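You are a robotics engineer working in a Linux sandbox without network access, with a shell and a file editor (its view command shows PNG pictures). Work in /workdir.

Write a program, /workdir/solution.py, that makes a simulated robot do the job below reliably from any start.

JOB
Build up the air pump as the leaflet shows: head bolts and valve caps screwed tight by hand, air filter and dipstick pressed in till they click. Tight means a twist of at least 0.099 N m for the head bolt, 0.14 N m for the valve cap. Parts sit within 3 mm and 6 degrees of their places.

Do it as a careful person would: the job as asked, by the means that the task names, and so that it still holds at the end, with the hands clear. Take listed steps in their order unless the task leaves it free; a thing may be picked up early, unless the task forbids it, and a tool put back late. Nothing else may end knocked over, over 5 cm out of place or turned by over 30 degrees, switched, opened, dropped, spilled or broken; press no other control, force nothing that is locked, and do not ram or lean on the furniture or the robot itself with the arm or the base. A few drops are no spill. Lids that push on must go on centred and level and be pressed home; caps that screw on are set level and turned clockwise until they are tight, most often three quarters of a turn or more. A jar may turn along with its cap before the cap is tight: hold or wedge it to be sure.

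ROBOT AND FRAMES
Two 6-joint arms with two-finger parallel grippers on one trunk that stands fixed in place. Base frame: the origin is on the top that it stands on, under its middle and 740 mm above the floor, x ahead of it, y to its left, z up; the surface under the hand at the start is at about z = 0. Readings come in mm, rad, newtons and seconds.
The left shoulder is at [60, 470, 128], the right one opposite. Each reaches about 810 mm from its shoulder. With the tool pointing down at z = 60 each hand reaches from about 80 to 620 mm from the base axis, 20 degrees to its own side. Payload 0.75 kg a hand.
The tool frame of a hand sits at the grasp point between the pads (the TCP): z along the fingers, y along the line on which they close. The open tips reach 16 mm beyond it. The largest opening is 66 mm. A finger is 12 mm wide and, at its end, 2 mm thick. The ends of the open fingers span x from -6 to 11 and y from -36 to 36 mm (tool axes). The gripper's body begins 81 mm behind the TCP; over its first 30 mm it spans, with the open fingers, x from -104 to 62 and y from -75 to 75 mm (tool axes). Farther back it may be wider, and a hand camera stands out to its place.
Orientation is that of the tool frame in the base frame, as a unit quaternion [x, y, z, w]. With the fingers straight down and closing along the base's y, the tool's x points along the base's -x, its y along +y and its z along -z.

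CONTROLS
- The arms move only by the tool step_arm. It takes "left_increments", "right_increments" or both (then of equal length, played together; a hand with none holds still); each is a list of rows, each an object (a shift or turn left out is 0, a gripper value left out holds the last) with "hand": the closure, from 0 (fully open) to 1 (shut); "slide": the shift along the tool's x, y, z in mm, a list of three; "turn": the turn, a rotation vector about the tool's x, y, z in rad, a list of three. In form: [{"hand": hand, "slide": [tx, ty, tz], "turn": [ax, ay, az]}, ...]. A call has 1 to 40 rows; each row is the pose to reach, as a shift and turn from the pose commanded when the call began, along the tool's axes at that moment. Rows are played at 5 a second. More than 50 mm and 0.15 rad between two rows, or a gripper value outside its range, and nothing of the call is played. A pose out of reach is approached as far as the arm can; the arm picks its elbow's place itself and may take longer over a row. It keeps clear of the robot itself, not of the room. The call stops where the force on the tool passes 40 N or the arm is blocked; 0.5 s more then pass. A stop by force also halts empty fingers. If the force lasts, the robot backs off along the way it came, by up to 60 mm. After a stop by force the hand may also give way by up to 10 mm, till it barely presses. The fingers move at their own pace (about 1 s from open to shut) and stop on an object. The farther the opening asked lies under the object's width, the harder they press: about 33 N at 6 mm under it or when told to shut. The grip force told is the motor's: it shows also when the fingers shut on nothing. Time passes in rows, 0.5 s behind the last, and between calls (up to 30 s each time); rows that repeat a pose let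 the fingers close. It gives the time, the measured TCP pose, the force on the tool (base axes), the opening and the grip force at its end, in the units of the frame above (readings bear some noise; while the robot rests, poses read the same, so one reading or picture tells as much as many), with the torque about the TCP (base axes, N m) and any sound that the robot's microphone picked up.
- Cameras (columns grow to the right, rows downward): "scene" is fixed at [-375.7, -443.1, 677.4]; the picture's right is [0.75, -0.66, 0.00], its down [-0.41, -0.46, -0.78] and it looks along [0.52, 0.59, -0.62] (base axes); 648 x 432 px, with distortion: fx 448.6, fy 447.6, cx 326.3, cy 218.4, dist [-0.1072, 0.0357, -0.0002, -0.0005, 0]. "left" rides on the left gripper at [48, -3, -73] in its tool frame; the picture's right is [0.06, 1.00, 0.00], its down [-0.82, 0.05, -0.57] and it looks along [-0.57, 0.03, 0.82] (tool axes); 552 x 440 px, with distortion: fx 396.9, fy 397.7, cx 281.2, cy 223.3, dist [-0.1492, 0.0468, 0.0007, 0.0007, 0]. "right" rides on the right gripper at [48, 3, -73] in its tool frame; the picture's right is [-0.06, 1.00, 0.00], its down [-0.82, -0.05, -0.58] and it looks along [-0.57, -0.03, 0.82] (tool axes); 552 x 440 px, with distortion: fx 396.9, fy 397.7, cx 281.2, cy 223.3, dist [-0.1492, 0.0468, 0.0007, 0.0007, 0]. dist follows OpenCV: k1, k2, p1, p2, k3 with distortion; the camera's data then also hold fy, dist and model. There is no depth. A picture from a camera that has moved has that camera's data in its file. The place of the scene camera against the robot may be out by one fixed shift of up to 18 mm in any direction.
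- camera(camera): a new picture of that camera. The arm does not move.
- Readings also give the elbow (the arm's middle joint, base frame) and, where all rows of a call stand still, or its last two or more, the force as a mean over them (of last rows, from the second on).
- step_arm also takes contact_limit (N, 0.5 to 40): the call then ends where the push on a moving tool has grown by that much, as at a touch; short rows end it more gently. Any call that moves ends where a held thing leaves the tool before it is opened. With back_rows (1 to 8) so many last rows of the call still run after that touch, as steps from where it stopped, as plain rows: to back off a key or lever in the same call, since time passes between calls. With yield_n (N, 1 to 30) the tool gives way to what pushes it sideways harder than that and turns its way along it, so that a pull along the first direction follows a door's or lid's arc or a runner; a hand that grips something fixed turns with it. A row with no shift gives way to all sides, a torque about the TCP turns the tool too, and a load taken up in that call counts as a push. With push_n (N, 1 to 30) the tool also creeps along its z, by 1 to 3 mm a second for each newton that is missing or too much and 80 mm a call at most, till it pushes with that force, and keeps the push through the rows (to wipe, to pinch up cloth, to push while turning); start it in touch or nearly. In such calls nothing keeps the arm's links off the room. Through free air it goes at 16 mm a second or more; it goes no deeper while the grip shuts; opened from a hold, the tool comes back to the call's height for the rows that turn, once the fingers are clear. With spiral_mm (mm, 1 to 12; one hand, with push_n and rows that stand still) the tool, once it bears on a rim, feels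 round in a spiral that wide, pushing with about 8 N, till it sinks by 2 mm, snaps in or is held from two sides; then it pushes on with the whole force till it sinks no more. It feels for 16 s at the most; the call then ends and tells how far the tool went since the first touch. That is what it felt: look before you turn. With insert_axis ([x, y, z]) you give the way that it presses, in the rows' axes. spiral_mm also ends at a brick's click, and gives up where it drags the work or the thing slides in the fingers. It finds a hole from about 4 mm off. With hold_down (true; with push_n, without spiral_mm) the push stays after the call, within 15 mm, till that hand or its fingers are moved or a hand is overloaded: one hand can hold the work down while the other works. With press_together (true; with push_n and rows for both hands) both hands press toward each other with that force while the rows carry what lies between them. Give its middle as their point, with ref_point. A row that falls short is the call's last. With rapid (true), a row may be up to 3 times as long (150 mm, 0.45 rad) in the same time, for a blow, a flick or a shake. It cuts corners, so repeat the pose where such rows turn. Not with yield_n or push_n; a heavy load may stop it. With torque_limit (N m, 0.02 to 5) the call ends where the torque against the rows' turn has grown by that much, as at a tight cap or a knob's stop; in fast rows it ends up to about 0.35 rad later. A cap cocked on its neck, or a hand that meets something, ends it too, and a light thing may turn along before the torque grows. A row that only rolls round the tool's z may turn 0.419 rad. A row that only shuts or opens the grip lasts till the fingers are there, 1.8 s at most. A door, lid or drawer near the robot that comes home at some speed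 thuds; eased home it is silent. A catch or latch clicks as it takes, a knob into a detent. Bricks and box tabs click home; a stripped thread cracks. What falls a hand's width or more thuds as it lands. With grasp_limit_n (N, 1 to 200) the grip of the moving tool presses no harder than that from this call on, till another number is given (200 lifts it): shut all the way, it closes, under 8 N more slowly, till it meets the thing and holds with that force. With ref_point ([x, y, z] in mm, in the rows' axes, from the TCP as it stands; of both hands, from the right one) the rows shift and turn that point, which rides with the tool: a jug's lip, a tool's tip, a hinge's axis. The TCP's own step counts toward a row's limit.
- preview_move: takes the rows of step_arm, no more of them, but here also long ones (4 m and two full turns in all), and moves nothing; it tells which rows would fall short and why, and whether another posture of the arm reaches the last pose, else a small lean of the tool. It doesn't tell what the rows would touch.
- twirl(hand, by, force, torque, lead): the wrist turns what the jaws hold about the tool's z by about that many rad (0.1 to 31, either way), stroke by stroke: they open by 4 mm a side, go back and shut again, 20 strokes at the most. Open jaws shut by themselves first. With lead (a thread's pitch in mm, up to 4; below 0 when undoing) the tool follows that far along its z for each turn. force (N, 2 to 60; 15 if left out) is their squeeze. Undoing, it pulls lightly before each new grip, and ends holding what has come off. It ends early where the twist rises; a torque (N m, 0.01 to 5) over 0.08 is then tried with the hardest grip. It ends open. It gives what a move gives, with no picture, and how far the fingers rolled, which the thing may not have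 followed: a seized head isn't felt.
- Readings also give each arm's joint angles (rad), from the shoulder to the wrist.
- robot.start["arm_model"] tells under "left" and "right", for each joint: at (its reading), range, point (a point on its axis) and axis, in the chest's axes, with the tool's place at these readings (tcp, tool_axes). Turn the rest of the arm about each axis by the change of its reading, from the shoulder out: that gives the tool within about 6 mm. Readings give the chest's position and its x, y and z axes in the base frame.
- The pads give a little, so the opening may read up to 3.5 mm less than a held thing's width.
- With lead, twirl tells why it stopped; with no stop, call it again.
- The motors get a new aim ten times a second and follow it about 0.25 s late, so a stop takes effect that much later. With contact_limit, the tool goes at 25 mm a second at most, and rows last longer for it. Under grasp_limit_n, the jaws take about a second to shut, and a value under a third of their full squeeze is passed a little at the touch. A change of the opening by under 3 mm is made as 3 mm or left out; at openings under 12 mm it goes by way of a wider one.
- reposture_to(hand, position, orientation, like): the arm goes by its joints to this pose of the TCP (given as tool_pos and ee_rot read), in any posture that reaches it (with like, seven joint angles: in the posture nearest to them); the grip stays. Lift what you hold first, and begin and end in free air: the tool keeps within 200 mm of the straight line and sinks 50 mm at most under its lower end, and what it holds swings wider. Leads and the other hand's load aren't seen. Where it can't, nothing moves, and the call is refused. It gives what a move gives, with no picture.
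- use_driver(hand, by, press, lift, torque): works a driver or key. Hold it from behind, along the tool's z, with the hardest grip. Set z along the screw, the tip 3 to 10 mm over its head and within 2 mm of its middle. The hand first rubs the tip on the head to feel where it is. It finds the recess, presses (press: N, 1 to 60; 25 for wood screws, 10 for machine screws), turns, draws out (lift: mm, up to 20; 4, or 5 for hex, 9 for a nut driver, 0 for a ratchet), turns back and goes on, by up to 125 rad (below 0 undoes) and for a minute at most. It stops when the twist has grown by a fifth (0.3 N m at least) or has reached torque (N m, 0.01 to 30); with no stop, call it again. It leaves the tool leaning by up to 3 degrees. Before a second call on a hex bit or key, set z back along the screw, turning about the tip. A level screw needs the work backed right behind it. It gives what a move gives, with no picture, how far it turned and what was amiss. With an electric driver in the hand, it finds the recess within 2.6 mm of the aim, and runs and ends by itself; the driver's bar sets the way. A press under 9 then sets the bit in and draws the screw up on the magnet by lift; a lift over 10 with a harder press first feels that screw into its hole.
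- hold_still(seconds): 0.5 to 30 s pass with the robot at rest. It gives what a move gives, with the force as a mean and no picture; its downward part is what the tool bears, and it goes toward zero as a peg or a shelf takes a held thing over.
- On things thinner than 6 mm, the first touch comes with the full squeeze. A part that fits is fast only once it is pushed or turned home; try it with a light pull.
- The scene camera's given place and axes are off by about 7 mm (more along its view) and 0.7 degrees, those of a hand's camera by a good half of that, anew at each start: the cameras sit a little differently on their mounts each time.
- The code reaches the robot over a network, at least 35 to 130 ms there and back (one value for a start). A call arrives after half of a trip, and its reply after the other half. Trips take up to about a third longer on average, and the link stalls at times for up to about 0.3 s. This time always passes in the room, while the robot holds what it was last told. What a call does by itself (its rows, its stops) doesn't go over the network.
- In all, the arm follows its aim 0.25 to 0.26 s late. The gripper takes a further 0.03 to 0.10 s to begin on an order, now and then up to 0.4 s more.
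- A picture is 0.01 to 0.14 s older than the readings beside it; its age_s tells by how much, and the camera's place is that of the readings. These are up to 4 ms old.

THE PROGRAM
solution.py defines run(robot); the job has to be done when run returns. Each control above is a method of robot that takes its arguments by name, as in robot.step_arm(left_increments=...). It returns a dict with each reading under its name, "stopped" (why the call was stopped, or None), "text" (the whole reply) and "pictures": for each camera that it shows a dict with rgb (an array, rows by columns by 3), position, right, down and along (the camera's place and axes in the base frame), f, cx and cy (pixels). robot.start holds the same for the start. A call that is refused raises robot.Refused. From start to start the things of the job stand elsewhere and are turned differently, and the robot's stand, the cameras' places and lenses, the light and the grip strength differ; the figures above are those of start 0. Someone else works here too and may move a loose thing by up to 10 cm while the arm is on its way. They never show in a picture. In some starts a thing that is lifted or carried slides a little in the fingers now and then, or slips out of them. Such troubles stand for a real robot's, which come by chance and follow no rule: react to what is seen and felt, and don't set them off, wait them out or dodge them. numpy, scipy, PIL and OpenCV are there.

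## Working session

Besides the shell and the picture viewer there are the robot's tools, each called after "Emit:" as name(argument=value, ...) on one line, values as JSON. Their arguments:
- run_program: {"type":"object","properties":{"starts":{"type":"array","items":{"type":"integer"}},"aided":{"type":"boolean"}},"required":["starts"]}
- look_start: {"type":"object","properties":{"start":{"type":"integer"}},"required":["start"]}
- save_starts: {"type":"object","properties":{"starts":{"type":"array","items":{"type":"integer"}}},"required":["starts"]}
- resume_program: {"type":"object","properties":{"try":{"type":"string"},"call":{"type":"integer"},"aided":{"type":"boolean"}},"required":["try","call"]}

Start 0 reads:
clock: 0.0
left_tool_pos: [311.6, 279.6, 340.9]
left_ee_rot: [0.0, 1.0, 0.003, -0.004]
left_ft_force: [0.8, -0.4, 0.4]
left_moment: [-0.06, 0.02, 0.02]
left_opening: 65.9
left_finger_force: 0.1
left_joint angles: [0.648, -0.07, 0.0, 1.271, 0.002, 1.953, 0.646]
left_elbow: [90.0, 446.9, 431.0]
right_tool_pos: [288.1, -15.4, 243.4]
right_ee_rot: [-0.002, 1.0, -0.008, -0.005]
right_ft_force: [-0.2, -1.5, -0.4]
right_moment: [0.08, -0.02, 0.01]
right_opening: 65.9
right_finger_force: 0.0
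right_joint angles: [1.105, 0.703, 0.0, 0.438, 0.002, 2.018, 1.101]
right_elbow: [167.1, -256.1, 318.2]
chest position: [-0.0, 0.1, 127.9]
chest axes: [[1.0, 0.0, 0.0], [0.0, 1.0, 0.0], [0.0, 0.0, 1.0]]
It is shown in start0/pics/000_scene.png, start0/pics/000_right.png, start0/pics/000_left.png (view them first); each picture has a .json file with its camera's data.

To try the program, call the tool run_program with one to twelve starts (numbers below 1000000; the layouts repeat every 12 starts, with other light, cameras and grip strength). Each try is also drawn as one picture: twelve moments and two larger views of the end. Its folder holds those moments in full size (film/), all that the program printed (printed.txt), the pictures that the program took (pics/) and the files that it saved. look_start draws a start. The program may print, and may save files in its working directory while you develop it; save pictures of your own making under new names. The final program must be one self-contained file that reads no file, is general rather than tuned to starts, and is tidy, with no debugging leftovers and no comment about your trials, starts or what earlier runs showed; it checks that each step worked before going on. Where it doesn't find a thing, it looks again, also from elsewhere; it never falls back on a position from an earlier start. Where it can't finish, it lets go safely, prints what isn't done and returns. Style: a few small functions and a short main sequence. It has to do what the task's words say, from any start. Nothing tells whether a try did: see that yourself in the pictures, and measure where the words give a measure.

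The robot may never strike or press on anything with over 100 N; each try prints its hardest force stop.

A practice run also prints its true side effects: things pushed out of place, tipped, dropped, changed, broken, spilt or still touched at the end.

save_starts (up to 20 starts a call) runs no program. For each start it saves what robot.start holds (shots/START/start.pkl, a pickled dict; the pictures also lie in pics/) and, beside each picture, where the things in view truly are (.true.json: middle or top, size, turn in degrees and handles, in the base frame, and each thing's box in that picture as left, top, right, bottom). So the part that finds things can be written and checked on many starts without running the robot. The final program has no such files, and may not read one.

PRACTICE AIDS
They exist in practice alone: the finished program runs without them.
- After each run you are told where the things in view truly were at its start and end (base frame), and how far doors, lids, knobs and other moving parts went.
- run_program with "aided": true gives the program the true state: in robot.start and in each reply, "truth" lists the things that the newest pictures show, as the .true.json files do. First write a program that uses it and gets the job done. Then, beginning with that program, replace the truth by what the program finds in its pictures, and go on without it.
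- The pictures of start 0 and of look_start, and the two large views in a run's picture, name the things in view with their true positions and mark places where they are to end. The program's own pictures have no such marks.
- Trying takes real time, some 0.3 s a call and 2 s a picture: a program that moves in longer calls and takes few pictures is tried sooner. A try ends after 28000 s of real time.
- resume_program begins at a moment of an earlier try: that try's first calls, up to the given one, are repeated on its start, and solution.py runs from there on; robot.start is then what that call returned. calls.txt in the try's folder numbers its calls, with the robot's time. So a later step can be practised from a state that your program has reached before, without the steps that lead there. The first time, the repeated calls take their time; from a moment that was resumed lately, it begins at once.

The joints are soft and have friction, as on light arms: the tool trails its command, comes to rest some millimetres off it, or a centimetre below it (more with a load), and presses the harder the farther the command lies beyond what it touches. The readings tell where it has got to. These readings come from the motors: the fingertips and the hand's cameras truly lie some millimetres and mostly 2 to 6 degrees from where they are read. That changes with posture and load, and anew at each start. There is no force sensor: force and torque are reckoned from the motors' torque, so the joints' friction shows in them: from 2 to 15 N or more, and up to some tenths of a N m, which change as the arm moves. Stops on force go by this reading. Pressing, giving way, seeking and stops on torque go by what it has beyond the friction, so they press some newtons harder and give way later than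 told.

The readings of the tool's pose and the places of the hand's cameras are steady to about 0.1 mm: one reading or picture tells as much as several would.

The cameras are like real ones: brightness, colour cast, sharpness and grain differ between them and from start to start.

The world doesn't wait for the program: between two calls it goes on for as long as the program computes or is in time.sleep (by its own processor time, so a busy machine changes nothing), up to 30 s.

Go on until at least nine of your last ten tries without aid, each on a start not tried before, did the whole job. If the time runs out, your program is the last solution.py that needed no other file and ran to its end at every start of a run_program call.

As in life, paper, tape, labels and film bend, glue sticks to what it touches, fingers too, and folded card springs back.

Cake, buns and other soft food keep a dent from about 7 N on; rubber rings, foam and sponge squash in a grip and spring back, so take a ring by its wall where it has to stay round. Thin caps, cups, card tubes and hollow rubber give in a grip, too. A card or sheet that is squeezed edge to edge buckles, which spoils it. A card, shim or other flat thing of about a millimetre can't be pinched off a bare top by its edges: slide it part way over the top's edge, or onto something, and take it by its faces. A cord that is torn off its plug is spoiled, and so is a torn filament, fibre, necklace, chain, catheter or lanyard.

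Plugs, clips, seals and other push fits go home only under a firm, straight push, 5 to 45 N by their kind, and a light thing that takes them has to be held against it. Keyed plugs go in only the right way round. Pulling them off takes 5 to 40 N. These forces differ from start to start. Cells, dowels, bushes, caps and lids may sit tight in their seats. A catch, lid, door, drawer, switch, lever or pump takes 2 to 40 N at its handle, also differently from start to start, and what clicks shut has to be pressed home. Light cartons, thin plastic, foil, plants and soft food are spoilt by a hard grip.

```bash
cd /workdir; ls -laR . | head -50; cat start0/pics/*.json; nproc; free -g; python3 -c "import cv2, scipy, numpy; print(cv2.__version__, scipy.__version__, numpy.__version__)"; pip list 2>/dev/null
```

```text
.:
total 16
drwxr-xr-x  4 agent agent 4096 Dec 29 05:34 .
drwxr-xr-x 22 root  root  4096 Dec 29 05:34 ..
drwxr-xr-x  2 agent agent 4096 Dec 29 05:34 pics
drwxr-xr-x  3 agent agent 4096 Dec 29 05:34 start0

./pics:
total 8
drwxr-xr-x 2 agent agent 4096 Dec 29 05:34 .
drwxr-xr-x 4 agent agent 4096 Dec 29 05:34 ..

./start0:
total 12
drwxr-xr-x 3 agent agent 4096 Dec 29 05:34 .
drwxr-xr-x 4 agent agent 4096 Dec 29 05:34 ..
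drwxr-xr-x 2 agent agent 4096 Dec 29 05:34 pics

./start0/pics:
total 1148
drwxr-xr-x 2 agent agent   4096 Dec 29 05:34 .
drwxr-xr-x 3 agent agent   4096 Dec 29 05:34 ..
-rw-r--r-- 1 agent agent    271 Jan  1  1970 000_left.json
-rw-r--r-- 1 agent agent 299642 Jan  1  1970 000_left.png
-rw-r--r-- 1 agent agent    275 Jan  1  1970 000_right.json
-rw-r--r-- 1 agent agent 349264 Jan  1  1970 000_right.png
-rw-r--r-- 1 agent agent    277 Jan  1  1970 000_scene.json
-rw-r--r-- 1 agent agent 497617 Jan  1  1970 000_scene.png
{"position": [264.0, 276.8, 414.4], "right": [-0.0571, 0.9983, 0.0059], "down": [0.8212, 0.0436, 0.569], "along": [0.5678, 0.0373, -0.8223], "f": 396.9, "cx": 281.2, "cy": 223.3, "fy": 397.7, "dist": [-0.1492, 0.0468, 0.0007, 0.0007, 0], "model": "radial", "age_s": 0.02}{"position": [241.0, -12.3, 316.7], "right": [0.0576, 0.9982, -0.0168], "down": [0.8207, -0.0378, 0.5702], "along": [0.5685, -0.0466, -0.8213], "f": 396.9, "cx": 281.2, "cy": 223.3, "fy": 397.7, "dist": [-0.1492, 0.0468, 0.0007, 0.0007, 0], "model": "radial", "age_s": 0.026}{"position": [-375.7, -443.1, 677.4], "right": [0.7487, -0.6629, 0.0], "down": [-0.4112, -0.4644, -0.7844], "along": [0.5199, 0.5873, -0.6203], "f": 448.6, "cx": 326.3, "cy": 218.4, "fy": 447.6, "dist": [-0.1072, 0.0357, -0.0002, -0.0005, 0], "model": "radial", "age_s": 0.048}2
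               total        used        free      shared  buff/cache   available
Mem:               3           0           3           0           0           3
Swap:              0           0           0
4.12.0 1.16.1 2.3.5
```

View /workdir/start0/pics/000_scene.png

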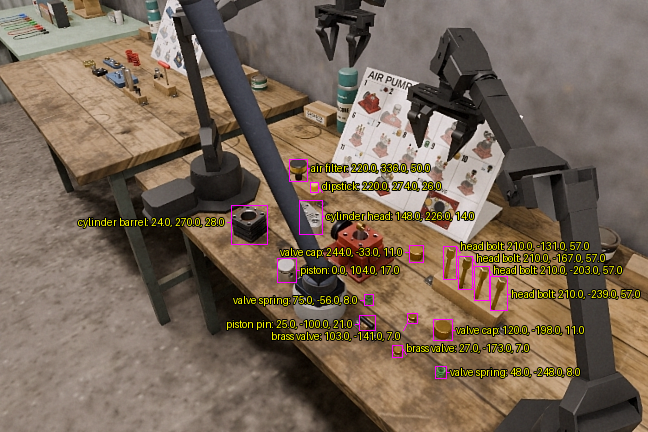

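View /workdir/start0/pics/000_right.png

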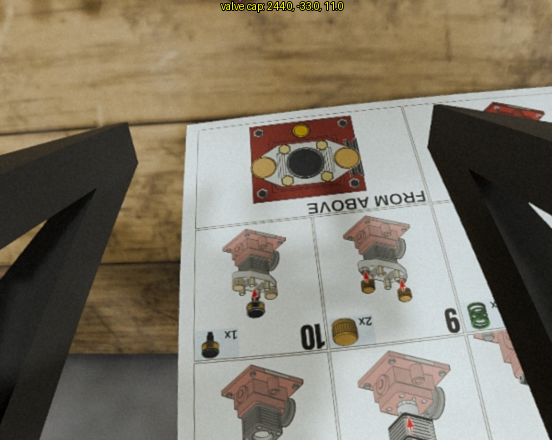

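View /workdir/start0/pics/000_left.png

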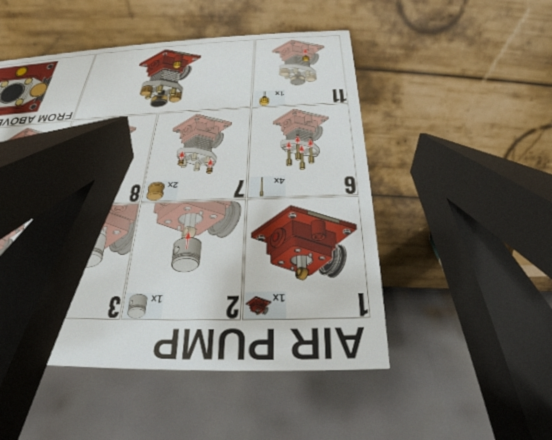

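Emit:
save_starts(starts=[0,1,2,3,4,5,6,7,8,9,10,11])

```text
shots/0: start.pkl, pics/000_scene.true.json, pics/000_right.true.json, pics/000_left.true.json
shots/1: start.pkl, pics/000_scene.true.json, pics/000_right.true.json, pics/000_left.true.json
shots/2: start.pkl, pics/000_scene.true.json, pics/000_right.true.json, pics/000_left.true.json
shots/3: start.pkl, pics/000_scene.true.json, pics/000_right.true.json, pics/000_left.true.json
shots/4: start.pkl, pics/000_scene.true.json, pics/000_right.true.json, pics/000_left.true.json
shots/5: start.pkl, pics/000_scene.true.json, pics/000_right.true.json, pics/000_left.true.json
shots/6: start.pkl, pics/000_scene.true.json, pics/000_right.true.json, pics/000_left.true.json
shots/7: start.pkl, pics/000_scene.true.json, pics/000_right.true.json, pics/000_left.true.json
shots/8: start.pkl, pics/000_scene.true.json, pics/000_right.true.json, pics/000_left.true.json
shots/9: start.pkl, pics/000_scene.true.json, pics/000_right.true.json, pics/000_left.true.json
shots/10: start.pkl, pics/000_scene.true.json, pics/000_right.true.json, pics/000_left.true.json
shots/11: start.pkl, pics/000_scene.true.json, pics/000_right.true.json, pics/000_left.true.json
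```

```bash
cd /workdir; mkdir -p v; python3 -c "
import cv2
for n in ['left','right']:
    im=cv2.imread(f'start0/pics/000_{n}.png'); im=cv2.rotate(im,cv2.ROTATE_180); cv2.imwrite(f'v/{n}.png',cv2.resize(im,None,fx=2.5,fy=2.5,interpolation=cv2.INTER_CUBIC))
"; which gcc g++ cc clang; python3 --version; python3 -c "
import pkgutil
print([m.name for m in pkgutil.iter_modules() if not m.name.startswith('_')])"
```

```text
Python 3.13.15
['cv2', 'robot_link', 'abc', 'antigravity', 'argparse', 'ast', 'asyncio', 'base64', 'bdb', 'bisect', 'bz2', 'cProfile', 'calendar', 'cmd', 'code', 'codecs', 'codeop', 'collections', 'colorsys', 'compileall', 'concurrent', 'configparser', 'contextlib', 'contextvars', 'copy', 'copyreg', 'csv', 'ctypes', 'curses', 'dataclasses', 'datetime', 'dbm', 'decimal', 'difflib', 'dis', 'doctest', 'email', 'encodings', 'ensurepip', 'enum', 'filecmp', 'fileinput', 'fnmatch', 'fractions', 'ftplib', 'functools', 'genericpath', 'getopt', 'getpass', 'gettext', 'glob', 'graphlib', 'gzip', 'hashlib', 'heapq', 'hmac', 'html', 'http', 'idlelib', 'imaplib', 'importlib', 'inspect', 'io', 'ipaddress', 'json', 'keyword', 'linecache', 'locale', 'logging', 'lzma', 'mailbox', 'mimetypes', 'modulefinder', 'multiprocessing', 'netrc', 'ntpath', 'nturl2path', 'numbers', 'opcode', 'operator', 'optparse', 'os', 'pathlib', 'pdb', 'pickle', 'pickletools', 'pkgutil', 'platform', 'plistlib', 'poplib', 'posixpath', 'pprint', 'profile', 'pstats', 'pty', 'py_compile', 'pyclbr', 'pydoc', 'pydoc_data', 'queue', 'quopri', 'random', 're', 'reprlib', 'rlcompleter', 'runpy', 'sched', 'secrets', 'selectors', 'shelve', 'shlex', 'shutil', 'signal', 'site', 'smtplib', 'socket', 'socketserver', 'sqlite3', 'sre_compile', 'sre_constants', 'sre_parse', 'ssl', 'stat', 'statistics', 'string', 'stringprep',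 'struct', 'subprocess', 'symtable', 'sysconfig', 'tabnanny', 'tarfile', 'tempfile', 'test', 'textwrap', 'this', 'threading', 'timeit', 'tkinter', 'token', 'tokenize', 'tomllib', 'trace', 'traceback', 'tracemalloc', 'tty', 'turtle', 'turtledemo', 'types', 'typing', 'unittest', 'urllib', 'uuid', 'venv', 'warnings', 'wave', 'weakref', 'webbrowser', 'wsgiref', 'xml', 'xmlrpc', 'zipapp', 'zipfile', 'zipimport', 'zoneinfo', 'array', 'binascii', 'cmath', 'fcntl', 'grp', 'math', 'mmap', 'pyexpat', 'readline', 'resource', 'select', 'syslog', 'termios', 'unicodedata', 'xxlimited', 'xxlimited_35', 'xxsubtype', 'zlib', 'OpenGL', 'PIL', 'absl', 'etils', 'fsspec', 'glfw', 'importlib_resources', 'mujoco', 'numpy', 'scipy', 'typing_extensions', 'zipp']which: no gcc in (/usr/local/sbin:/usr/local/bin:/usr/sbin:/usr/bin:/sbin:/bin)
which: no g++ in (/usr/local/sbin:/usr/local/bin:/usr/sbin:/usr/bin:/sbin:/bin)
which: no cc in (/usr/local/sbin:/usr/local/bin:/usr/sbin:/usr/bin:/sbin:/bin)
which: no clang in (/usr/local/sbin:/usr/local/bin:/usr/sbin:/usr/bin:/sbin:/bin)
```

View /workdir/v/left.png

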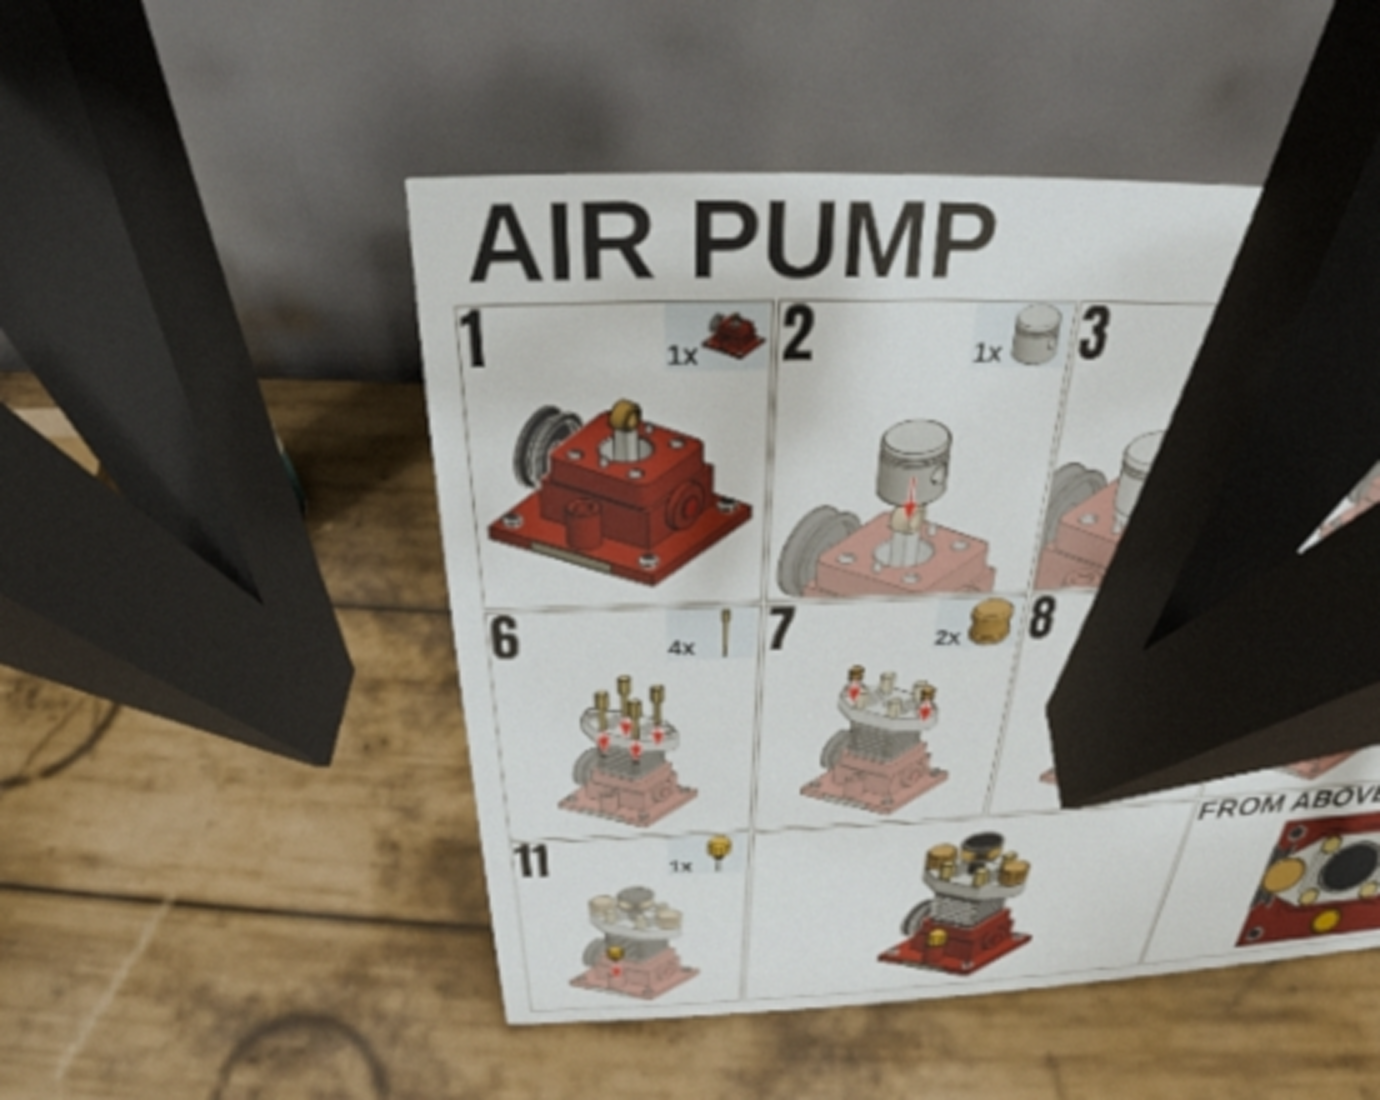

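View /workdir/v/right.png

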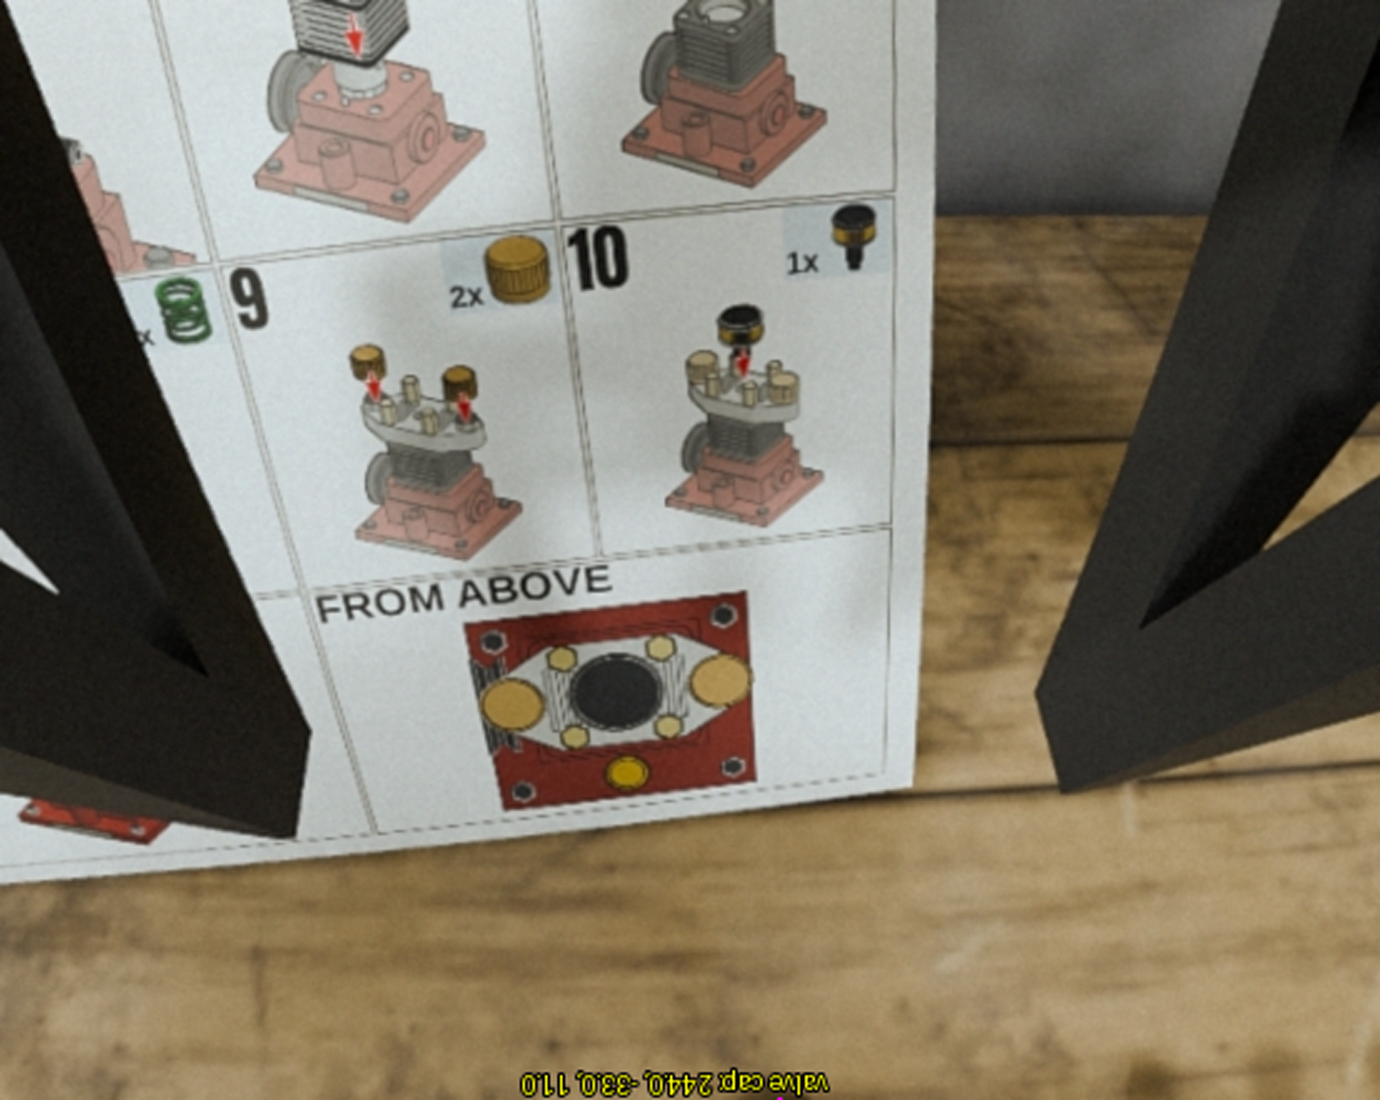

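```bash
cd /workdir; cat shots/0/pics/000_scene.true.json; echo; python3 -c "
import pickle
s=pickle.load(open('shots/0/start.pkl','rb'))
for k,v in s.items():
    if k=='pictures':
        for n,p in v.items(): print(n,{a:(b if a!='rgb' else b.shape) for a,b in p.items()})
    else: print(k,':',v)
"
```

```text
{"time_s": 0.0, "things": [{"name": "piston", "centre": [0.0, 104.0, 17.0], "size": [36.0, 36.0, 34.0], "yaw": -96.0, "tilt": 0, "foot_top_z": [0.0, 34.0], "box": [277, 258, 296, 282]}, {"name": "piston pin", "centre": [25.0, -100.0, 21.0], "size": [10.0, 10.0, 30.0], "yaw": 1.0, "tilt": 90, "foot_top_z": [15.0, 26.0], "box": [359, 315, 375, 330]}, {"name": "cylinder barrel", "centre": [24.0, 270.0, 28.0], "size": [58.0, 58.0, 56.0], "yaw": -77.0, "tilt": 0, "foot_top_z": [0.0, 56.0], "box": [231, 205, 267, 244]}, {"name": "cylinder head", "centre": [148.0, 226.0, 14.0], "size": [124.0, 58.0, 28.0], "yaw": -98.0, "tilt": 0, "foot_top_z": [0.0, 28.0], "box": [299, 200, 322, 234]}, {"name": "brass valve", "centre": [27.0, -173.0, 7.0], "size": [15.0, 15.0, 14.0], "yaw": -67.0, "tilt": 0, "foot_top_z": [0.0, 14.0], "box": [392, 345, 402, 357]}, {"name": "valve spring", "centre": [75.0, -56.0, 8.0], "size": [14.0, 14.0, 15.0], "yaw": -68.0, "tilt": 0, "foot_top_z": [0.0, 15.0], "box": [364, 294, 373, 305]}, {"name": "brass valve", "centre": [103.0, -141.0, 7.0], "size": [15.0, 15.0, 14.0], "yaw": -115.0, "tilt": 0, "foot_top_z": [0.0, 14.0], "box": [407, 313, 417, 323]}, {"name": "valve spring", "centre": [48.0, -248.0, 8.0], "size": [14.0, 14.0, 15.0], "yaw": -115.0, "tilt": 0, "foot_top_z": [0.0, 15.0], "box": [435, 366, 446, 378]}, {"name": "head bolt", "centre": [210.0, -131.0, 57.0], "size": [13.0, 15.0, 104.0], "yaw": -90.0, "tilt": 0, "foot_top_z": [5.0, 109.0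], "box": [443, 246, 456, 279]}, {"name": "head bolt", "centre": [210.0, -167.0, 57.0], "size": [13.0, 15.0, 104.0], "yaw": -90.0, "tilt": 0, "foot_top_z": [5.0, 109.0], "box": [458, 256, 472, 289]}, {"name": "head bolt", "centre": [210.0, -203.0, 57.0], "size": [13.0, 15.0, 104.0], "yaw": -90.0, "tilt": 0, "foot_top_z": [5.0, 109.0], "box": [474, 266, 489, 300]}, {"name": "head bolt", "centre": [210.0, -239.0, 57.0], "size": [13.0, 15.0, 104.0], "yaw": -90.0, "tilt": 0, "foot_top_z": [5.0, 109.0], "box": [490, 276, 507, 310]}, {"name": "valve cap", "centre": [244.0, -33.0, 11.0], "size": [29.0, 29.0, 22.0], "yaw": -55.0, "tilt": 0, "foot_top_z": [0.0, 22.0], "box": [409, 245, 423, 262]}, {"name": "valve cap", "centre": [120.0, -198.0, 11.0], "size": [29.0, 29.0, 22.0], "yaw": -68.0, "tilt": 0, "foot_top_z": [0.0, 22.0], "box": [433, 319, 452, 340]}, {"name": "air filter", "centre": [220.0, 336.0, 50.0], "size": [44.0, 44.0, 60.0], "yaw": -90.0, "tilt": 0, "foot_top_z": [20.0, 80.0], "box": [289, 159, 307, 181]}, {"name": "dipstick", "centre": [220.0, 274.0, 26.0], "size": [19.0, 19.0, 43.0], "yaw": -90.0, "tilt": 0, "foot_top_z": [4.0, 47.0], "box": [310, 182, 318, 192]}]}
stopped : None
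text : clock: 0.0
left_tool_pos: [311.6, 279.6, 340.9]
left_ee_rot: [0.0, 1.0, 0.003, -0.004]
left_ft_force: [0.8, -0.4, 0.4]
left_moment: [-0.06, 0.02, 0.02]
left_opening: 65.9
left_finger_force: 0.1
left_joint angles: [0.648, -0.07, 0.0, 1.271, 0.002, 1.953, 0.646]
left_elbow: [90.0, 446.9, 431.0]
right_tool_pos: [288.1, -15.4, 243.4]
right_ee_rot: [-0.002, 1.0, -0.008, -0.005]
right_ft_force: [-0.2, -1.5, -0.4]
right_moment: [0.08, -0.02, 0.01]
right_opening: 65.9
right_finger_force: 0.0
right_joint angles: [1.105, 0.703, 0.0, 0.438, 0.002, 2.018, 1.101]
right_elbow: [167.1, -256.1, 318.2]
chest position: [-0.0, 0.1, 127.9]
chest axes: [[1.0, 0.0, 0.0], [0.0, 1.0, 0.0], [0.0, 0.0, 1.0]]
clock : 0.0
left_tool_pos : [311.6, 279.6, 340.9]
left_ee_rot : [0.0, 1.0, 0.003, -0.004]
left_ft_force : [0.8, -0.4, 0.4]
left_moment : [-0.06, 0.02, 0.02]
left_opening : 65.9
left_finger_force : 0.1
left_joint angles : [0.648, -0.07, 0.0, 1.271, 0.002, 1.953, 0.646]
left_elbow : [90.0, 446.9, 431.0]
right_tool_pos : [288.1, -15.4, 243.4]
right_ee_rot : [-0.002, 1.0, -0.008, -0.005]
right_ft_force : [-0.2, -1.5, -0.4]
right_moment : [0.08, -0.02, 0.01]
right_opening : 65.9
right_finger_force : 0.0
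right_joint angles : [1.105, 0.703, 0.0, 0.438, 0.002, 2.018, 1.101]
right_elbow : [167.1, -256.1, 318.2]
chest position : [-0.0, 0.1, 127.9]
chest axes : [[1.0, 0.0, 0.0], [0.0, 1.0, 0.0], [0.0, 0.0, 1.0]]
scene {'position': array([-375.7, -443.1,  677.4]), 'right': array([ 0.7487, -0.6629,  0.    ]), 'down': array([-0.4112, -0.4644, -0.7844]), 'along': array([ 0.5199,  0.5873, -0.6203]), 'f': 448.6, 'cx': 326.3, 'cy': 218.4, 'fy': 447.6, 'dist': array([-0.1072,  0.0357, -0.0002, -0.0005,  0.    ]), 'model': 'radial', 'age_s': 0.048, 'rgb': (432, 648, 3)}
right {'position': array([241. , -12.3, 316.7]), 'right': array([ 0.0576,  0.9982, -0.0168]), 'down': array([ 0.8207, -0.0378,  0.5702]), 'along': array([ 0.5685, -0.0466, -0.8213]), 'f': 396.9, 'cx': 281.2, 'cy': 223.3, 'fy': 397.7, 'dist': array([-0.1492,  0.0468,  0.0007,  0.0007,  0.    ]), 'model': 'radial', 'age_s': 0.026, 'rgb': (440, 552, 3)}
left {'position': array([264. , 276.8, 414.4]), 'right': array([-0.0571,  0.9983,  0.0059]), 'down': array([0.8212, 0.0436, 0.569 ]), 'along': array([ 0.5678,  0.0373, -0.8223]), 'f': 396.9, 'cx': 281.2, 'cy': 223.3, 'fy': 397.7, 'dist': array([-0.1492,  0.0468,  0.0007,  0.0007,  0.    ]), 'model': 'radial', 'age_s': 0.02, 'rgb': (440, 552, 3)}
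arm_model : {'left': {'at': [0.64699, -0.07069, 0.0, 1.2699, 0.0014, 1.9539, 0.6463], 'range': [[-3.05433, 3.05433], [-1.81514, 1.22173], [0.0, 0.0], [0.03491, 3.10669], [-3.05433, 3.05433], [-1.8326, 2.19911], [-3.05433, 3.05433]], 'point': [[60.0, 470.0, -48.0], [60.0, 470.0, 0.0], [60.0, 470.0, 0.0], [90.5, 447.0, 303.5], [239.2, 334.6, 376.1], [313.5, 278.4, 412.4], [312.5, 279.1, 307.7]], 'axis': [[0.0, 0.0, -1.0], [0.6028, 0.7979, 0.0], [0.0, 0.0, 0.0], [0.6028, 0.7979, 0.0], [-0.7434, 0.5617, -0.363], [0.6032, 0.7976, -0.0013], [0.01, -0.0059, 0.9999]], 'slides': [False, False, False, False, False, False, False], 'tcp': [311.6, 279.6, 212.7], 'tool_axes': [[-1.0, 0.0005, 0.0092], [0.0005, 1.0, 0.0059], [-0.0092, 0.0059, -0.9999]]}, 'right': {'at': [1.10532, 0.70337, 0.0, 0.43825, 0.00105, 2.01847, 1.10095], 'range': [[-3.05433, 3.05433], [-1.81514, 1.22173], [0.0, 0.0], [0.03491, 3.10669], [-3.05433, 3.05433], [-1.8326, 2.19911], [-3.05433, 3.05433]], 'point': [[60.0, -470.0, -48.0], [60.0, -470.0, 0.0], [60.0, -470.0, 0.0], [167.5, -256.0, 190.3], [249.1, -93.5, 273.6], [289.9, -12.3, 315.2], [289.0, -13.9, 210.5]], 'axis': [[0.0, 0.0, 1.0], [-0.8936, 0.4488, 0.0], [0.0, 0.0, 0.0], [-0.8936, 0.4488, 0.0], [0.4081, 0.8126, 0.4162], [-0.8938, 0.4485, 0.0009], [-0.009, -0.016, -0.9998]], 'slides': [False, False, False, False, False, False, False], 'tcp': [288.2, -15.5, 115.5], 'tool_axes': [[-1.0, -0.004, 0.0083], [-0.0041, 0.9999, -0.016], [-0.0082, -0.016, -0.9998]]}}
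```

```bash
cd /workdir; python3 -c "
import cv2,numpy as np,json,pickle
ims=[cv2.imread(f'shots/{i}/pics/000_scene.png') for i in range(12)]
for k in range(3):
    a=ims[4*k:4*k+4]
    cv2.imwrite(f'v/sc{k}.png',np.vstack([np.hstack(a[:2]),np.hstack(a[2:])]))
for i in range(12):
    t=json.load(open(f'shots/{i}/pics/000_scene.true.json'))
    s=pickle.load(open(f'shots/{i}/start.pkl','rb'))
    print('---',i, s['left_tool_pos'], s['right_tool_pos'], s['arm_model']['left']['point'][0], s['arm_model']['right']['point'][0], s['chest position'], s['pictures']['scene']['position'])
    for o in t['things']: print('  ',o['name'],o['centre'],o['size'],o['yaw'],o['tilt'])
"
```

```text
--- 0 [311.6, 279.6, 340.9] [288.1, -15.4, 243.4] [60.0, 470.0, -48.0] [60.0, -470.0, -48.0] [-0.0, 0.1, 127.9] [-375.7 -443.1  677.4]
   piston [0.0, 104.0, 17.0] [36.0, 36.0, 34.0] -96.0 0
   piston pin [25.0, -100.0, 21.0] [10.0, 10.0, 30.0] 1.0 90
   cylinder barrel [24.0, 270.0, 28.0] [58.0, 58.0, 56.0] -77.0 0
   cylinder head [148.0, 226.0, 14.0] [124.0, 58.0, 28.0] -98.0 0
   brass valve [27.0, -173.0, 7.0] [15.0, 15.0, 14.0] -67.0 0
   valve spring [75.0, -56.0, 8.0] [14.0, 14.0, 15.0] -68.0 0
   brass valve [103.0, -141.0, 7.0] [15.0, 15.0, 14.0] -115.0 0
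   valve spring [48.0, -248.0, 8.0] [14.0, 14.0, 15.0] -115.0 0
   head bolt [210.0, -131.0, 57.0] [13.0, 15.0, 104.0] -90.0 0
   head bolt [210.0, -167.0, 57.0] [13.0, 15.0, 104.0] -90.0 0
   head bolt [210.0, -203.0, 57.0] [13.0, 15.0, 104.0] -90.0 0
   head bolt [210.0, -239.0, 57.0] [13.0, 15.0, 104.0] -90.0 0
   valve cap [244.0, -33.0, 11.0] [29.0, 29.0, 22.0] -55.0 0
   valve cap [120.0, -198.0, 11.0] [29.0, 29.0, 22.0] -68.0 0
   air filter [220.0, 336.0, 50.0] [44.0, 44.0, 60.0] -90.0 0
   dipstick [220.0, 274.0, 26.0] [19.0, 19.0, 43.0] -90.0 0
--- 1 [301.0, 184.8, 245.8] [278.3, -75.2, 288.5] [60.0, 470.0, -48.0] [60.0, -470.0, -48.0] [-0.0, -0.0, 128.1] [-163.8 -412.3  827. ]
   piston [42.0, 112.0, 17.0] [36.0, 36.0, 34.0] -60.0 0
   piston pin [25.0, -100.0, 21.0] [10.0, 10.0, 30.0] 1.0 90
   cylinder barrel [12.0, 293.0, 28.0] [58.0, 58.0, 56.0] -80.0 0
   cylinder head [134.0, 206.0, 14.0] [124.0, 58.0, 28.0] -96.0 0
   brass valve [138.0, -248.0, 7.0] [15.0, 15.0, 14.0] -97.0 0
   valve spring [145.0, -107.0, 8.0] [14.0, 14.0, 15.0] -125.0 0
   brass valve [-7.0, -262.0, 7.0] [15.0, 15.0, 14.0] -84.0 0
   valve spring [-9.0, -183.0, 8.0] [14.0, 14.0, 15.0] -92.0 0
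   head bolt [210.0, -131.0, 57.0] [13.0, 15.0, 104.0] -90.0 0
   head bolt [210.0, -167.0, 57.0] [13.0, 15.0, 104.0] -90.0 0
   head bolt [210.0, -203.0, 57.0] [13.0, 15.0, 104.0] -90.0 0
   head bolt [210.0, -239.0, 57.0] [13.0, 15.0, 104.0] -90.0 0
   valve cap [98.0, -99.0, 11.0] [29.0, 29.0, 22.0] -107.0 0
   valve cap [245.0, -46.0, 11.0] [29.0, 29.0, 22.0] -88.0 0
   air filter [220.0, 336.0, 50.0] [44.0, 44.0, 60.0] -90.0 0
   dipstick [220.0, 274.0, 26.0] [19.0, 19.0, 43.0] -90.0 0
--- 2 [302.0, 336.9, 302.1] [288.7, -10.0, 243.3] [60.0, 470.0, -48.0] [60.0, -470.0, -48.0] [0.0, 0.0, 128.2] [-348.6 -470.6  685.8]
   piston [-1.0, 138.0, 17.0] [36.0, 36.0, 34.0] -125.0 0
   piston pin [25.0, -100.0, 21.0] [10.0, 10.0, 30.0] 1.0 90
   cylinder barrel [15.0, 258.0, 28.0] [58.0, 58.0, 56.0] -60.0 0
   cylinder head [123.0, 240.0, 14.0] [124.0, 58.0, 28.0] -83.0 0
   brass valve [-12.0, -78.0, 7.0] [15.0, 15.0, 14.0] -104.0 0
   valve spring [16.0, -180.0, 8.0] [14.0, 14.0, 15.0] -72.0 0
   brass valve [94.0, -87.0, 7.0] [15.0, 15.0, 14.0] -104.0 0
   valve spring [-29.0, -154.0, 8.0] [14.0, 14.0, 15.0] -87.0 0
   head bolt [210.0, -131.0, 57.0] [13.0, 15.0, 104.0] -90.0 0
   head bolt [210.0, -167.0, 57.0] [13.0, 15.0, 104.0] -90.0 0
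   head bolt [210.0, -203.0, 57.0] [13.0, 15.0, 104.0] -90.0 0
   head bolt [210.0, -239.0, 57.0] [13.0, 15.0, 104.0] -90.0 0
   valve cap [164.0, -50.0, 11.0] [29.0, 29.0, 22.0] -107.0 0
   valve cap [141.0, -201.0, 11.0] [29.0, 29.0, 22.0] -111.0 0
   air filter [220.0, 336.0, 50.0] [44.0, 44.0, 60.0] -90.0 0
   dipstick [220.0, 274.0, 26.0] [19.0, 19.0, 43.0] -90.0 0
--- 3 [335.7, 249.0, 245.8] [346.1, -69.8, 243.6] [60.0, 470.0, -48.0] [60.0, -470.0, -48.0] [-0.1, 0.0, 127.8] [-93.1 -21.1 990.6]
   piston [12.0, 99.0, 17.0] [36.0, 36.0, 34.0] -102.0 0
   piston pin [25.0, -100.0, 21.0] [10.0, 10.0, 30.0] 1.0 90
   cylinder barrel [12.0, 280.0, 28.0] [58.0, 58.0, 56.0] -105.0 0
   cylinder head [133.0, 206.0, 14.0] [124.0, 58.0, 28.0] -83.0 0
   brass valve [-15.0, -128.0, 7.0] [15.0, 15.0, 14.0] -74.0 0
   valve spring [25.0, -186.0, 8.0] [14.0, 14.0, 15.0] -105.0 0
   brass valve [126.0, -284.0, 7.0] [15.0, 15.0, 14.0] -114.0 0
   valve spring [92.0, -97.0, 8.0] [14.0, 14.0, 15.0] -107.0 0
   head bolt [210.0, -131.0, 57.0] [13.0, 15.0, 104.0] -90.0 0
   head bolt [210.0, -167.0, 57.0] [13.0, 15.0, 104.0] -90.0 0
   head bolt [210.0, -203.0, 57.0] [13.0, 15.0, 104.0] -90.0 0
   head bolt [210.0, -239.0, 57.0] [13.0, 15.0, 104.0] -90.0 0
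   valve cap [246.0, -27.0, 11.0] [29.0, 29.0, 22.0] -97.0 0
   valve cap [156.0, -151.0, 11.0] [29.0, 29.0, 22.0] -87.0 0
   air filter [220.0, 336.0, 50.0] [44.0, 44.0, 60.0] -90.0 0
   dipstick [220.0, 274.0, 26.0] [19.0, 19.0, 43.0] -90.0 0
--- 4 [293.0, 298.3, 288.3] [284.9, -46.0, 283.9] [60.0, 470.0, -48.0] [60.0, -470.0, -48.0] [0.1, -0.2, 128.1] [-115.   -74.4  989.2]
   piston [13.0, 221.0, 17.0] [36.0, 36.0, 34.0] -71.0 0
   piston pin [25.0, -100.0, 21.0] [10.0, 10.0, 30.0] 1.0 90
   cylinder barrel [25.0, 309.0, 28.0] [58.0, 58.0, 56.0] -107.0 0
   cylinder head [109.0, 264.0, 14.0] [124.0, 58.0, 28.0] -91.0 0
   brass valve [-17.0, -173.0, 7.0] [15.0, 15.0, 14.0] -64.0 0
   valve spring [-36.0, -74.0, 8.0] [14.0, 14.0, 15.0] -71.0 0
   brass valve [127.0, -260.0, 7.0] [15.0, 15.0, 14.0] -71.0 0
   valve spring [31.0, -226.0, 8.0] [14.0, 14.0, 15.0] -65.0 0
   head bolt [210.0, -131.0, 57.0] [13.0, 15.0, 104.0] -90.0 0
   head bolt [210.0, -167.0, 57.0] [13.0, 15.0, 104.0] -90.0 0
   head bolt [210.0, -203.0, 57.0] [13.0, 15.0, 104.0] -90.0 0
   head bolt [210.0, -239.0, 57.0] [13.0, 15.0, 104.0] -90.0 0
   valve cap [203.0, -52.0, 11.0] [29.0, 29.0, 22.0] -75.0 0
   valve cap [147.0, -129.0, 11.0] [29.0, 29.0, 22.0] -100.0 0
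   air filter [220.0, 336.0, 50.0] [44.0, 44.0, 60.0] -90.0 0
   dipstick [220.0, 274.0, 26.0] [19.0, 19.0, 43.0] -90.0 0
--- 5 [352.3, 223.9, 245.5] [348.7, -57.2, 243.5] [60.0, 470.0, -48.0] [60.0, -470.0, -48.0] [0.1, 0.3, 128.0] [-79.4  -7.4 992. ]
   piston [35.0, 173.0, 17.0] [36.0, 36.0, 34.0] -91.0 0
   piston pin [25.0, -100.0, 21.0] [10.0, 10.0, 30.0] 1.0 90
   cylinder barrel [12.0, 263.0, 28.0] [58.0, 58.0, 56.0] -75.0 0
   cylinder head [118.0, 221.0, 14.0] [124.0, 58.0, 28.0] -95.0 0
   brass valve [-49.0, -113.0, 7.0] [15.0, 15.0, 14.0] -124.0 0
   valve spring [27.0, -192.0, 8.0] [14.0, 14.0, 15.0] -75.0 0
   brass valve [104.0, -244.0, 7.0] [15.0, 15.0, 14.0] -72.0 0
   valve spring [137.0, -281.0, 8.0] [14.0, 14.0, 15.0] -103.0 0
   head bolt [210.0, -131.0, 57.0] [13.0, 15.0, 104.0] -90.0 0
   head bolt [210.0, -167.0, 57.0] [13.0, 15.0, 104.0] -90.0 0
   head bolt [210.0, -203.0, 57.0] [13.0, 15.0, 104.0] -90.0 0
   head bolt [210.0, -239.0, 57.0] [13.0, 15.0, 104.0] -90.0 0
   valve cap [255.0, -46.0, 11.0] [29.0, 29.0, 22.0] -115.0 0
   valve cap [152.0, -86.0, 11.0] [29.0, 29.0, 22.0] -98.0 0
   air filter [220.0, 336.0, 50.0] [44.0, 44.0, 60.0] -90.0 0
   dipstick [220.0, 274.0, 26.0] [19.0, 19.0, 43.0] -90.0 0
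--- 6 [311.4, 167.4, 245.7] [341.4, -90.1, 244.0] [60.0, 470.0, -48.0] [60.0, -470.0, -48.0] [-0.0, -0.0, 127.9] [-141.  -128.6  954.8]
   piston [25.0, 89.0, 17.0] [36.0, 36.0, 34.0] -109.0 0
   piston pin [25.0, -100.0, 21.0] [10.0, 10.0, 30.0] 1.0 90
   cylinder head [146.0, 224.0, 14.0] [124.0, 58.0, 28.0] -96.0 0
   brass valve [55.0, -139.0, 7.0] [15.0, 15.0, 14.0] -101.0 0
   valve spring [69.0, -100.0, 8.0] [14.0, 14.0, 15.0] -118.0 0
   brass valve [131.0, -248.0, 7.0] [15.0, 15.0, 14.0] -123.0 0
   valve spring [-39.0, -188.0, 8.0] [14.0, 14.0, 15.0] -107.0 0
   head bolt [210.0, -131.0, 57.0] [13.0, 15.0, 104.0] -90.0 0
   head bolt [210.0, -167.0, 57.0] [13.0, 15.0, 104.0] -90.0 0
   head bolt [210.0, -203.0, 57.0] [13.0, 15.0, 104.0] -90.0 0
   head bolt [210.0, -239.0, 57.0] [13.0, 15.0, 104.0] -90.0 0
   valve cap [112.0, -103.0, 11.0] [29.0, 29.0, 22.0] -95.0 0
   valve cap [107.0, -192.0, 11.0] [29.0, 29.0, 22.0] -102.0 0
   air filter [220.0, 336.0, 50.0] [44.0, 44.0, 60.0] -90.0 0
   dipstick [220.0, 274.0, 26.0] [19.0, 19.0, 43.0] -90.0 0
   leaflet [387.0, 4.0, 133.0] [420.0, 193.0, 265.0] -98.0 0
--- 7 [314.8, 160.0, 245.2] [343.2, -80.6, 244.1] [60.0, 470.0, -48.0] [60.0, -470.0, -48.0] [0.0, -0.1, 128.2] [-101.1  -98.   994.8]
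   piston [35.0, 137.0, 17.0] [36.0, 36.0, 34.0] -90.0 0
   piston pin [25.0, -100.0, 21.0] [10.0, 10.0, 30.0] 1.0 90
   cylinder barrel [18.0, 247.0, 28.0] [58.0, 58.0, 56.0] -91.0 0
   cylinder head [148.0, 238.0, 14.0] [124.0, 58.0, 28.0] -94.0 0
   brass valve [8.0, -162.0, 7.0] [15.0, 15.0, 14.0] -101.0 0
   valve spring [32.0, -210.0, 8.0] [14.0, 14.0, 15.0] -92.0 0
   brass valve [108.0, -304.0, 7.0] [15.0, 15.0, 14.0] -124.0 0
   valve spring [-12.0, -234.0, 8.0] [14.0, 14.0, 15.0] -93.0 0
   head bolt [210.0, -131.0, 57.0] [13.0, 15.0, 104.0] -90.0 0
   head bolt [210.0, -167.0, 57.0] [13.0, 15.0, 104.0] -90.0 0
   head bolt [210.0, -203.0, 57.0] [13.0, 15.0, 104.0] -90.0 0
   head bolt [210.0, -239.0, 57.0] [13.0, 15.0, 104.0] -90.0 0
   valve cap [154.0, -67.0, 11.0] [29.0, 29.0, 22.0] -52.0 0
   valve cap [139.0, -161.0, 11.0] [29.0, 29.0, 22.0] -78.0 0
   air filter [220.0, 336.0, 50.0] [44.0, 44.0, 60.0] -90.0 0
   dipstick [220.0, 274.0, 26.0] [19.0, 19.0, 43.0] -90.0 0
--- 8 [324.6, 306.7, 246.3] [282.6, -55.6, 271.2] [60.0, 470.0, -48.0] [60.0, -470.0, -48.0] [0.0, 0.1, 127.9] [-152.  -126.3  946. ]
   piston [43.0, 136.0, 17.0] [36.0, 36.0, 34.0] -105.0 0
   piston pin [25.0, -100.0, 21.0] [10.0, 10.0, 30.0] 1.0 90
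   cylinder barrel [42.0, 276.0, 28.0] [58.0, 58.0, 56.0] -84.0 0
   cylinder head [137.0, 233.0, 14.0] [124.0, 58.0, 28.0] -94.0 0
   brass valve [-37.0, -109.0, 7.0] [15.0, 15.0, 14.0] -93.0 0
   valve spring [88.0, -169.0, 8.0] [14.0, 14.0, 15.0] -88.0 0
   brass valve [8.0, -152.0, 7.0] [15.0, 15.0, 14.0] -118.0 0
   valve spring [45.0, -237.0, 8.0] [14.0, 14.0, 15.0] -61.0 0
   head bolt [210.0, -131.0, 57.0] [13.0, 15.0, 104.0] -90.0 0
   head bolt [210.0, -167.0, 57.0] [13.0, 15.0, 104.0] -90.0 0
   head bolt [210.0, -203.0, 57.0] [13.0, 15.0, 104.0] -90.0 0
   head bolt [210.0, -239.0, 57.0] [13.0, 15.0, 104.0] -90.0 0
   valve cap [123.0, -127.0, 11.0] [29.0, 29.0, 22.0] -74.0 0
   valve cap [116.0, -221.0, 11.0] [29.0, 29.0, 22.0] -91.0 0
   air filter [220.0, 336.0, 50.0] [44.0, 44.0, 60.0] -90.0 0
   dipstick [220.0, 274.0, 26.0] [19.0, 19.0, 43.0] -90.0 0
--- 9 [351.7, 225.3, 245.7] [342.3, -87.0, 244.2] [60.0, 470.0, -48.0] [60.0, -470.0, -48.0] [-0.0, 0.1, 128.0] [-107.   122.9  995.7]
   piston [17.0, 156.0, 17.0] [36.0, 36.0, 34.0] -62.0 0
   piston pin [25.0, -100.0, 21.0] [10.0, 10.0, 30.0] 1.0 90
   cylinder barrel [33.0, 245.0, 28.0] [58.0, 58.0, 56.0] -95.0 0
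   cylinder head [123.0, 259.0, 14.0] [124.0, 58.0, 28.0] -85.0 0
   brass valve [103.0, -210.0, 7.0] [15.0, 15.0, 14.0] -86.0 0
   valve spring [83.0, -144.0, 8.0] [14.0, 14.0, 15.0] -106.0 0
   brass valve [123.0, -302.0, 7.0] [15.0, 15.0, 14.0] -87.0 0
   valve spring [17.0, -227.0, 8.0] [14.0, 14.0, 15.0] -83.0 0
   head bolt [210.0, -131.0, 57.0] [13.0, 15.0, 104.0] -90.0 0
   head bolt [210.0, -167.0, 57.0] [13.0, 15.0, 104.0] -90.0 0
   head bolt [210.0, -203.0, 57.0] [13.0, 15.0, 104.0] -90.0 0
   head bolt [210.0, -239.0, 57.0] [13.0, 15.0, 104.0] -90.0 0
   valve cap [168.0, -50.0, 11.0] [29.0, 29.0, 22.0] -102.0 0
   valve cap [75.0, -84.0, 11.0] [29.0, 29.0, 22.0] -106.0 0
   air filter [220.0, 336.0, 50.0] [44.0, 44.0, 60.0] -90.0 0
   dipstick [220.0, 274.0, 26.0] [19.0, 19.0, 43.0] -90.0 0
--- 10 [294.4, 196.5, 275.8] [286.0, -36.3, 244.1] [60.0, 470.0, -48.0] [60.0, -470.0, -48.0] [0.2, -0.2, 128.0] [ -98.4 -100.6  979.8]
   piston [17.0, 200.0, 17.0] [36.0, 36.0, 34.0] -59.0 0
   piston pin [25.0, -100.0, 21.0] [10.0, 10.0, 30.0] 1.0 90
   cylinder barrel [12.0, 298.0, 28.0] [58.0, 58.0, 56.0] -59.0 0
   cylinder head [123.0, 209.0, 14.0] [124.0, 58.0, 28.0] -96.0 0
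   brass valve [62.0, -54.0, 7.0] [15.0, 15.0, 14.0] -82.0 0
   brass valve [134.0, -251.0, 7.0] [15.0, 15.0, 14.0] -102.0 0
   valve spring [34.0, -253.0, 8.0] [14.0, 14.0, 15.0] -94.0 0
   head bolt [210.0, -131.0, 57.0] [13.0, 15.0, 104.0] -90.0 0
   head bolt [210.0, -167.0, 57.0] [13.0, 15.0, 104.0] -90.0 0
   head bolt [210.0, -203.0, 57.0] [13.0, 15.0, 104.0] -90.0 0
   head bolt [210.0, -239.0, 57.0] [13.0, 15.0, 104.0] -90.0 0
   valve cap [91.0, -112.0, 11.0] [29.0, 29.0, 22.0] -90.0 0
   valve cap [144.0, -117.0, 11.0] [29.0, 29.0, 22.0] -68.0 0
   air filter [220.0, 336.0, 50.0] [44.0, 44.0, 60.0] -90.0 0
   dipstick [220.0, 274.0, 26.0] [19.0, 19.0, 43.0] -90.0 0
   leaflet [426.0, 76.0, 133.0] [420.0, 193.0, 265.0] -89.0 0
--- 11 [286.4, 34.4, 243.6] [315.1, -315.6, 271.1] [60.0, 470.0, -48.0] [60.0, -470.0, -48.0] [0.1, -0.1, 128.1] [-160.1 -181.2  968.1]
   piston [24.0, 106.0, 17.0] [36.0, 36.0, 34.0] -114.0 0
   piston pin [25.0, -200.0, 21.0] [10.0, 10.0, 30.0] 1.0 90
   cylinder barrel [125.0, 235.0, 28.0] [58.0, 58.0, 56.0] -61.0 0
   cylinder head [132.0, 112.0, 14.0] [124.0, 58.0, 28.0] -98.0 0
   brass valve [-6.0, -265.0, 7.0] [15.0, 15.0, 14.0] -57.0 0
   valve spring [-51.0, -257.0, 8.0] [14.0, 14.0, 15.0] -102.0 0
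   brass valve [56.0, -235.0, 7.0] [15.0, 15.0, 14.0] -114.0 0
   valve spring [12.0, -342.0, 8.0] [14.0, 14.0, 15.0] -73.0 0
   head bolt [210.0, -231.0, 57.0] [13.0, 15.0, 104.0] -90.0 0
   head bolt [210.0, -267.0, 57.0] [13.0, 15.0, 104.0] -90.0 0
   head bolt [210.0, -303.0, 57.0] [13.0, 15.0, 104.0] -90.0 0
   head bolt [210.0, -339.0, 57.0] [13.0, 15.0, 104.0] -90.0 0
   valve cap [119.0, -204.0, 11.0] [29.0, 29.0, 22.0] -81.0 0
   valve cap [145.0, -288.0, 11.0] [29.0, 29.0, 22.0] -89.0 0
   air filter [220.0, 236.0, 50.0] [44.0, 44.0, 60.0] -90.0 0
   dipstick [220.0, 174.0, 26.0] [19.0, 19.0, 43.0] -90.0 0
```

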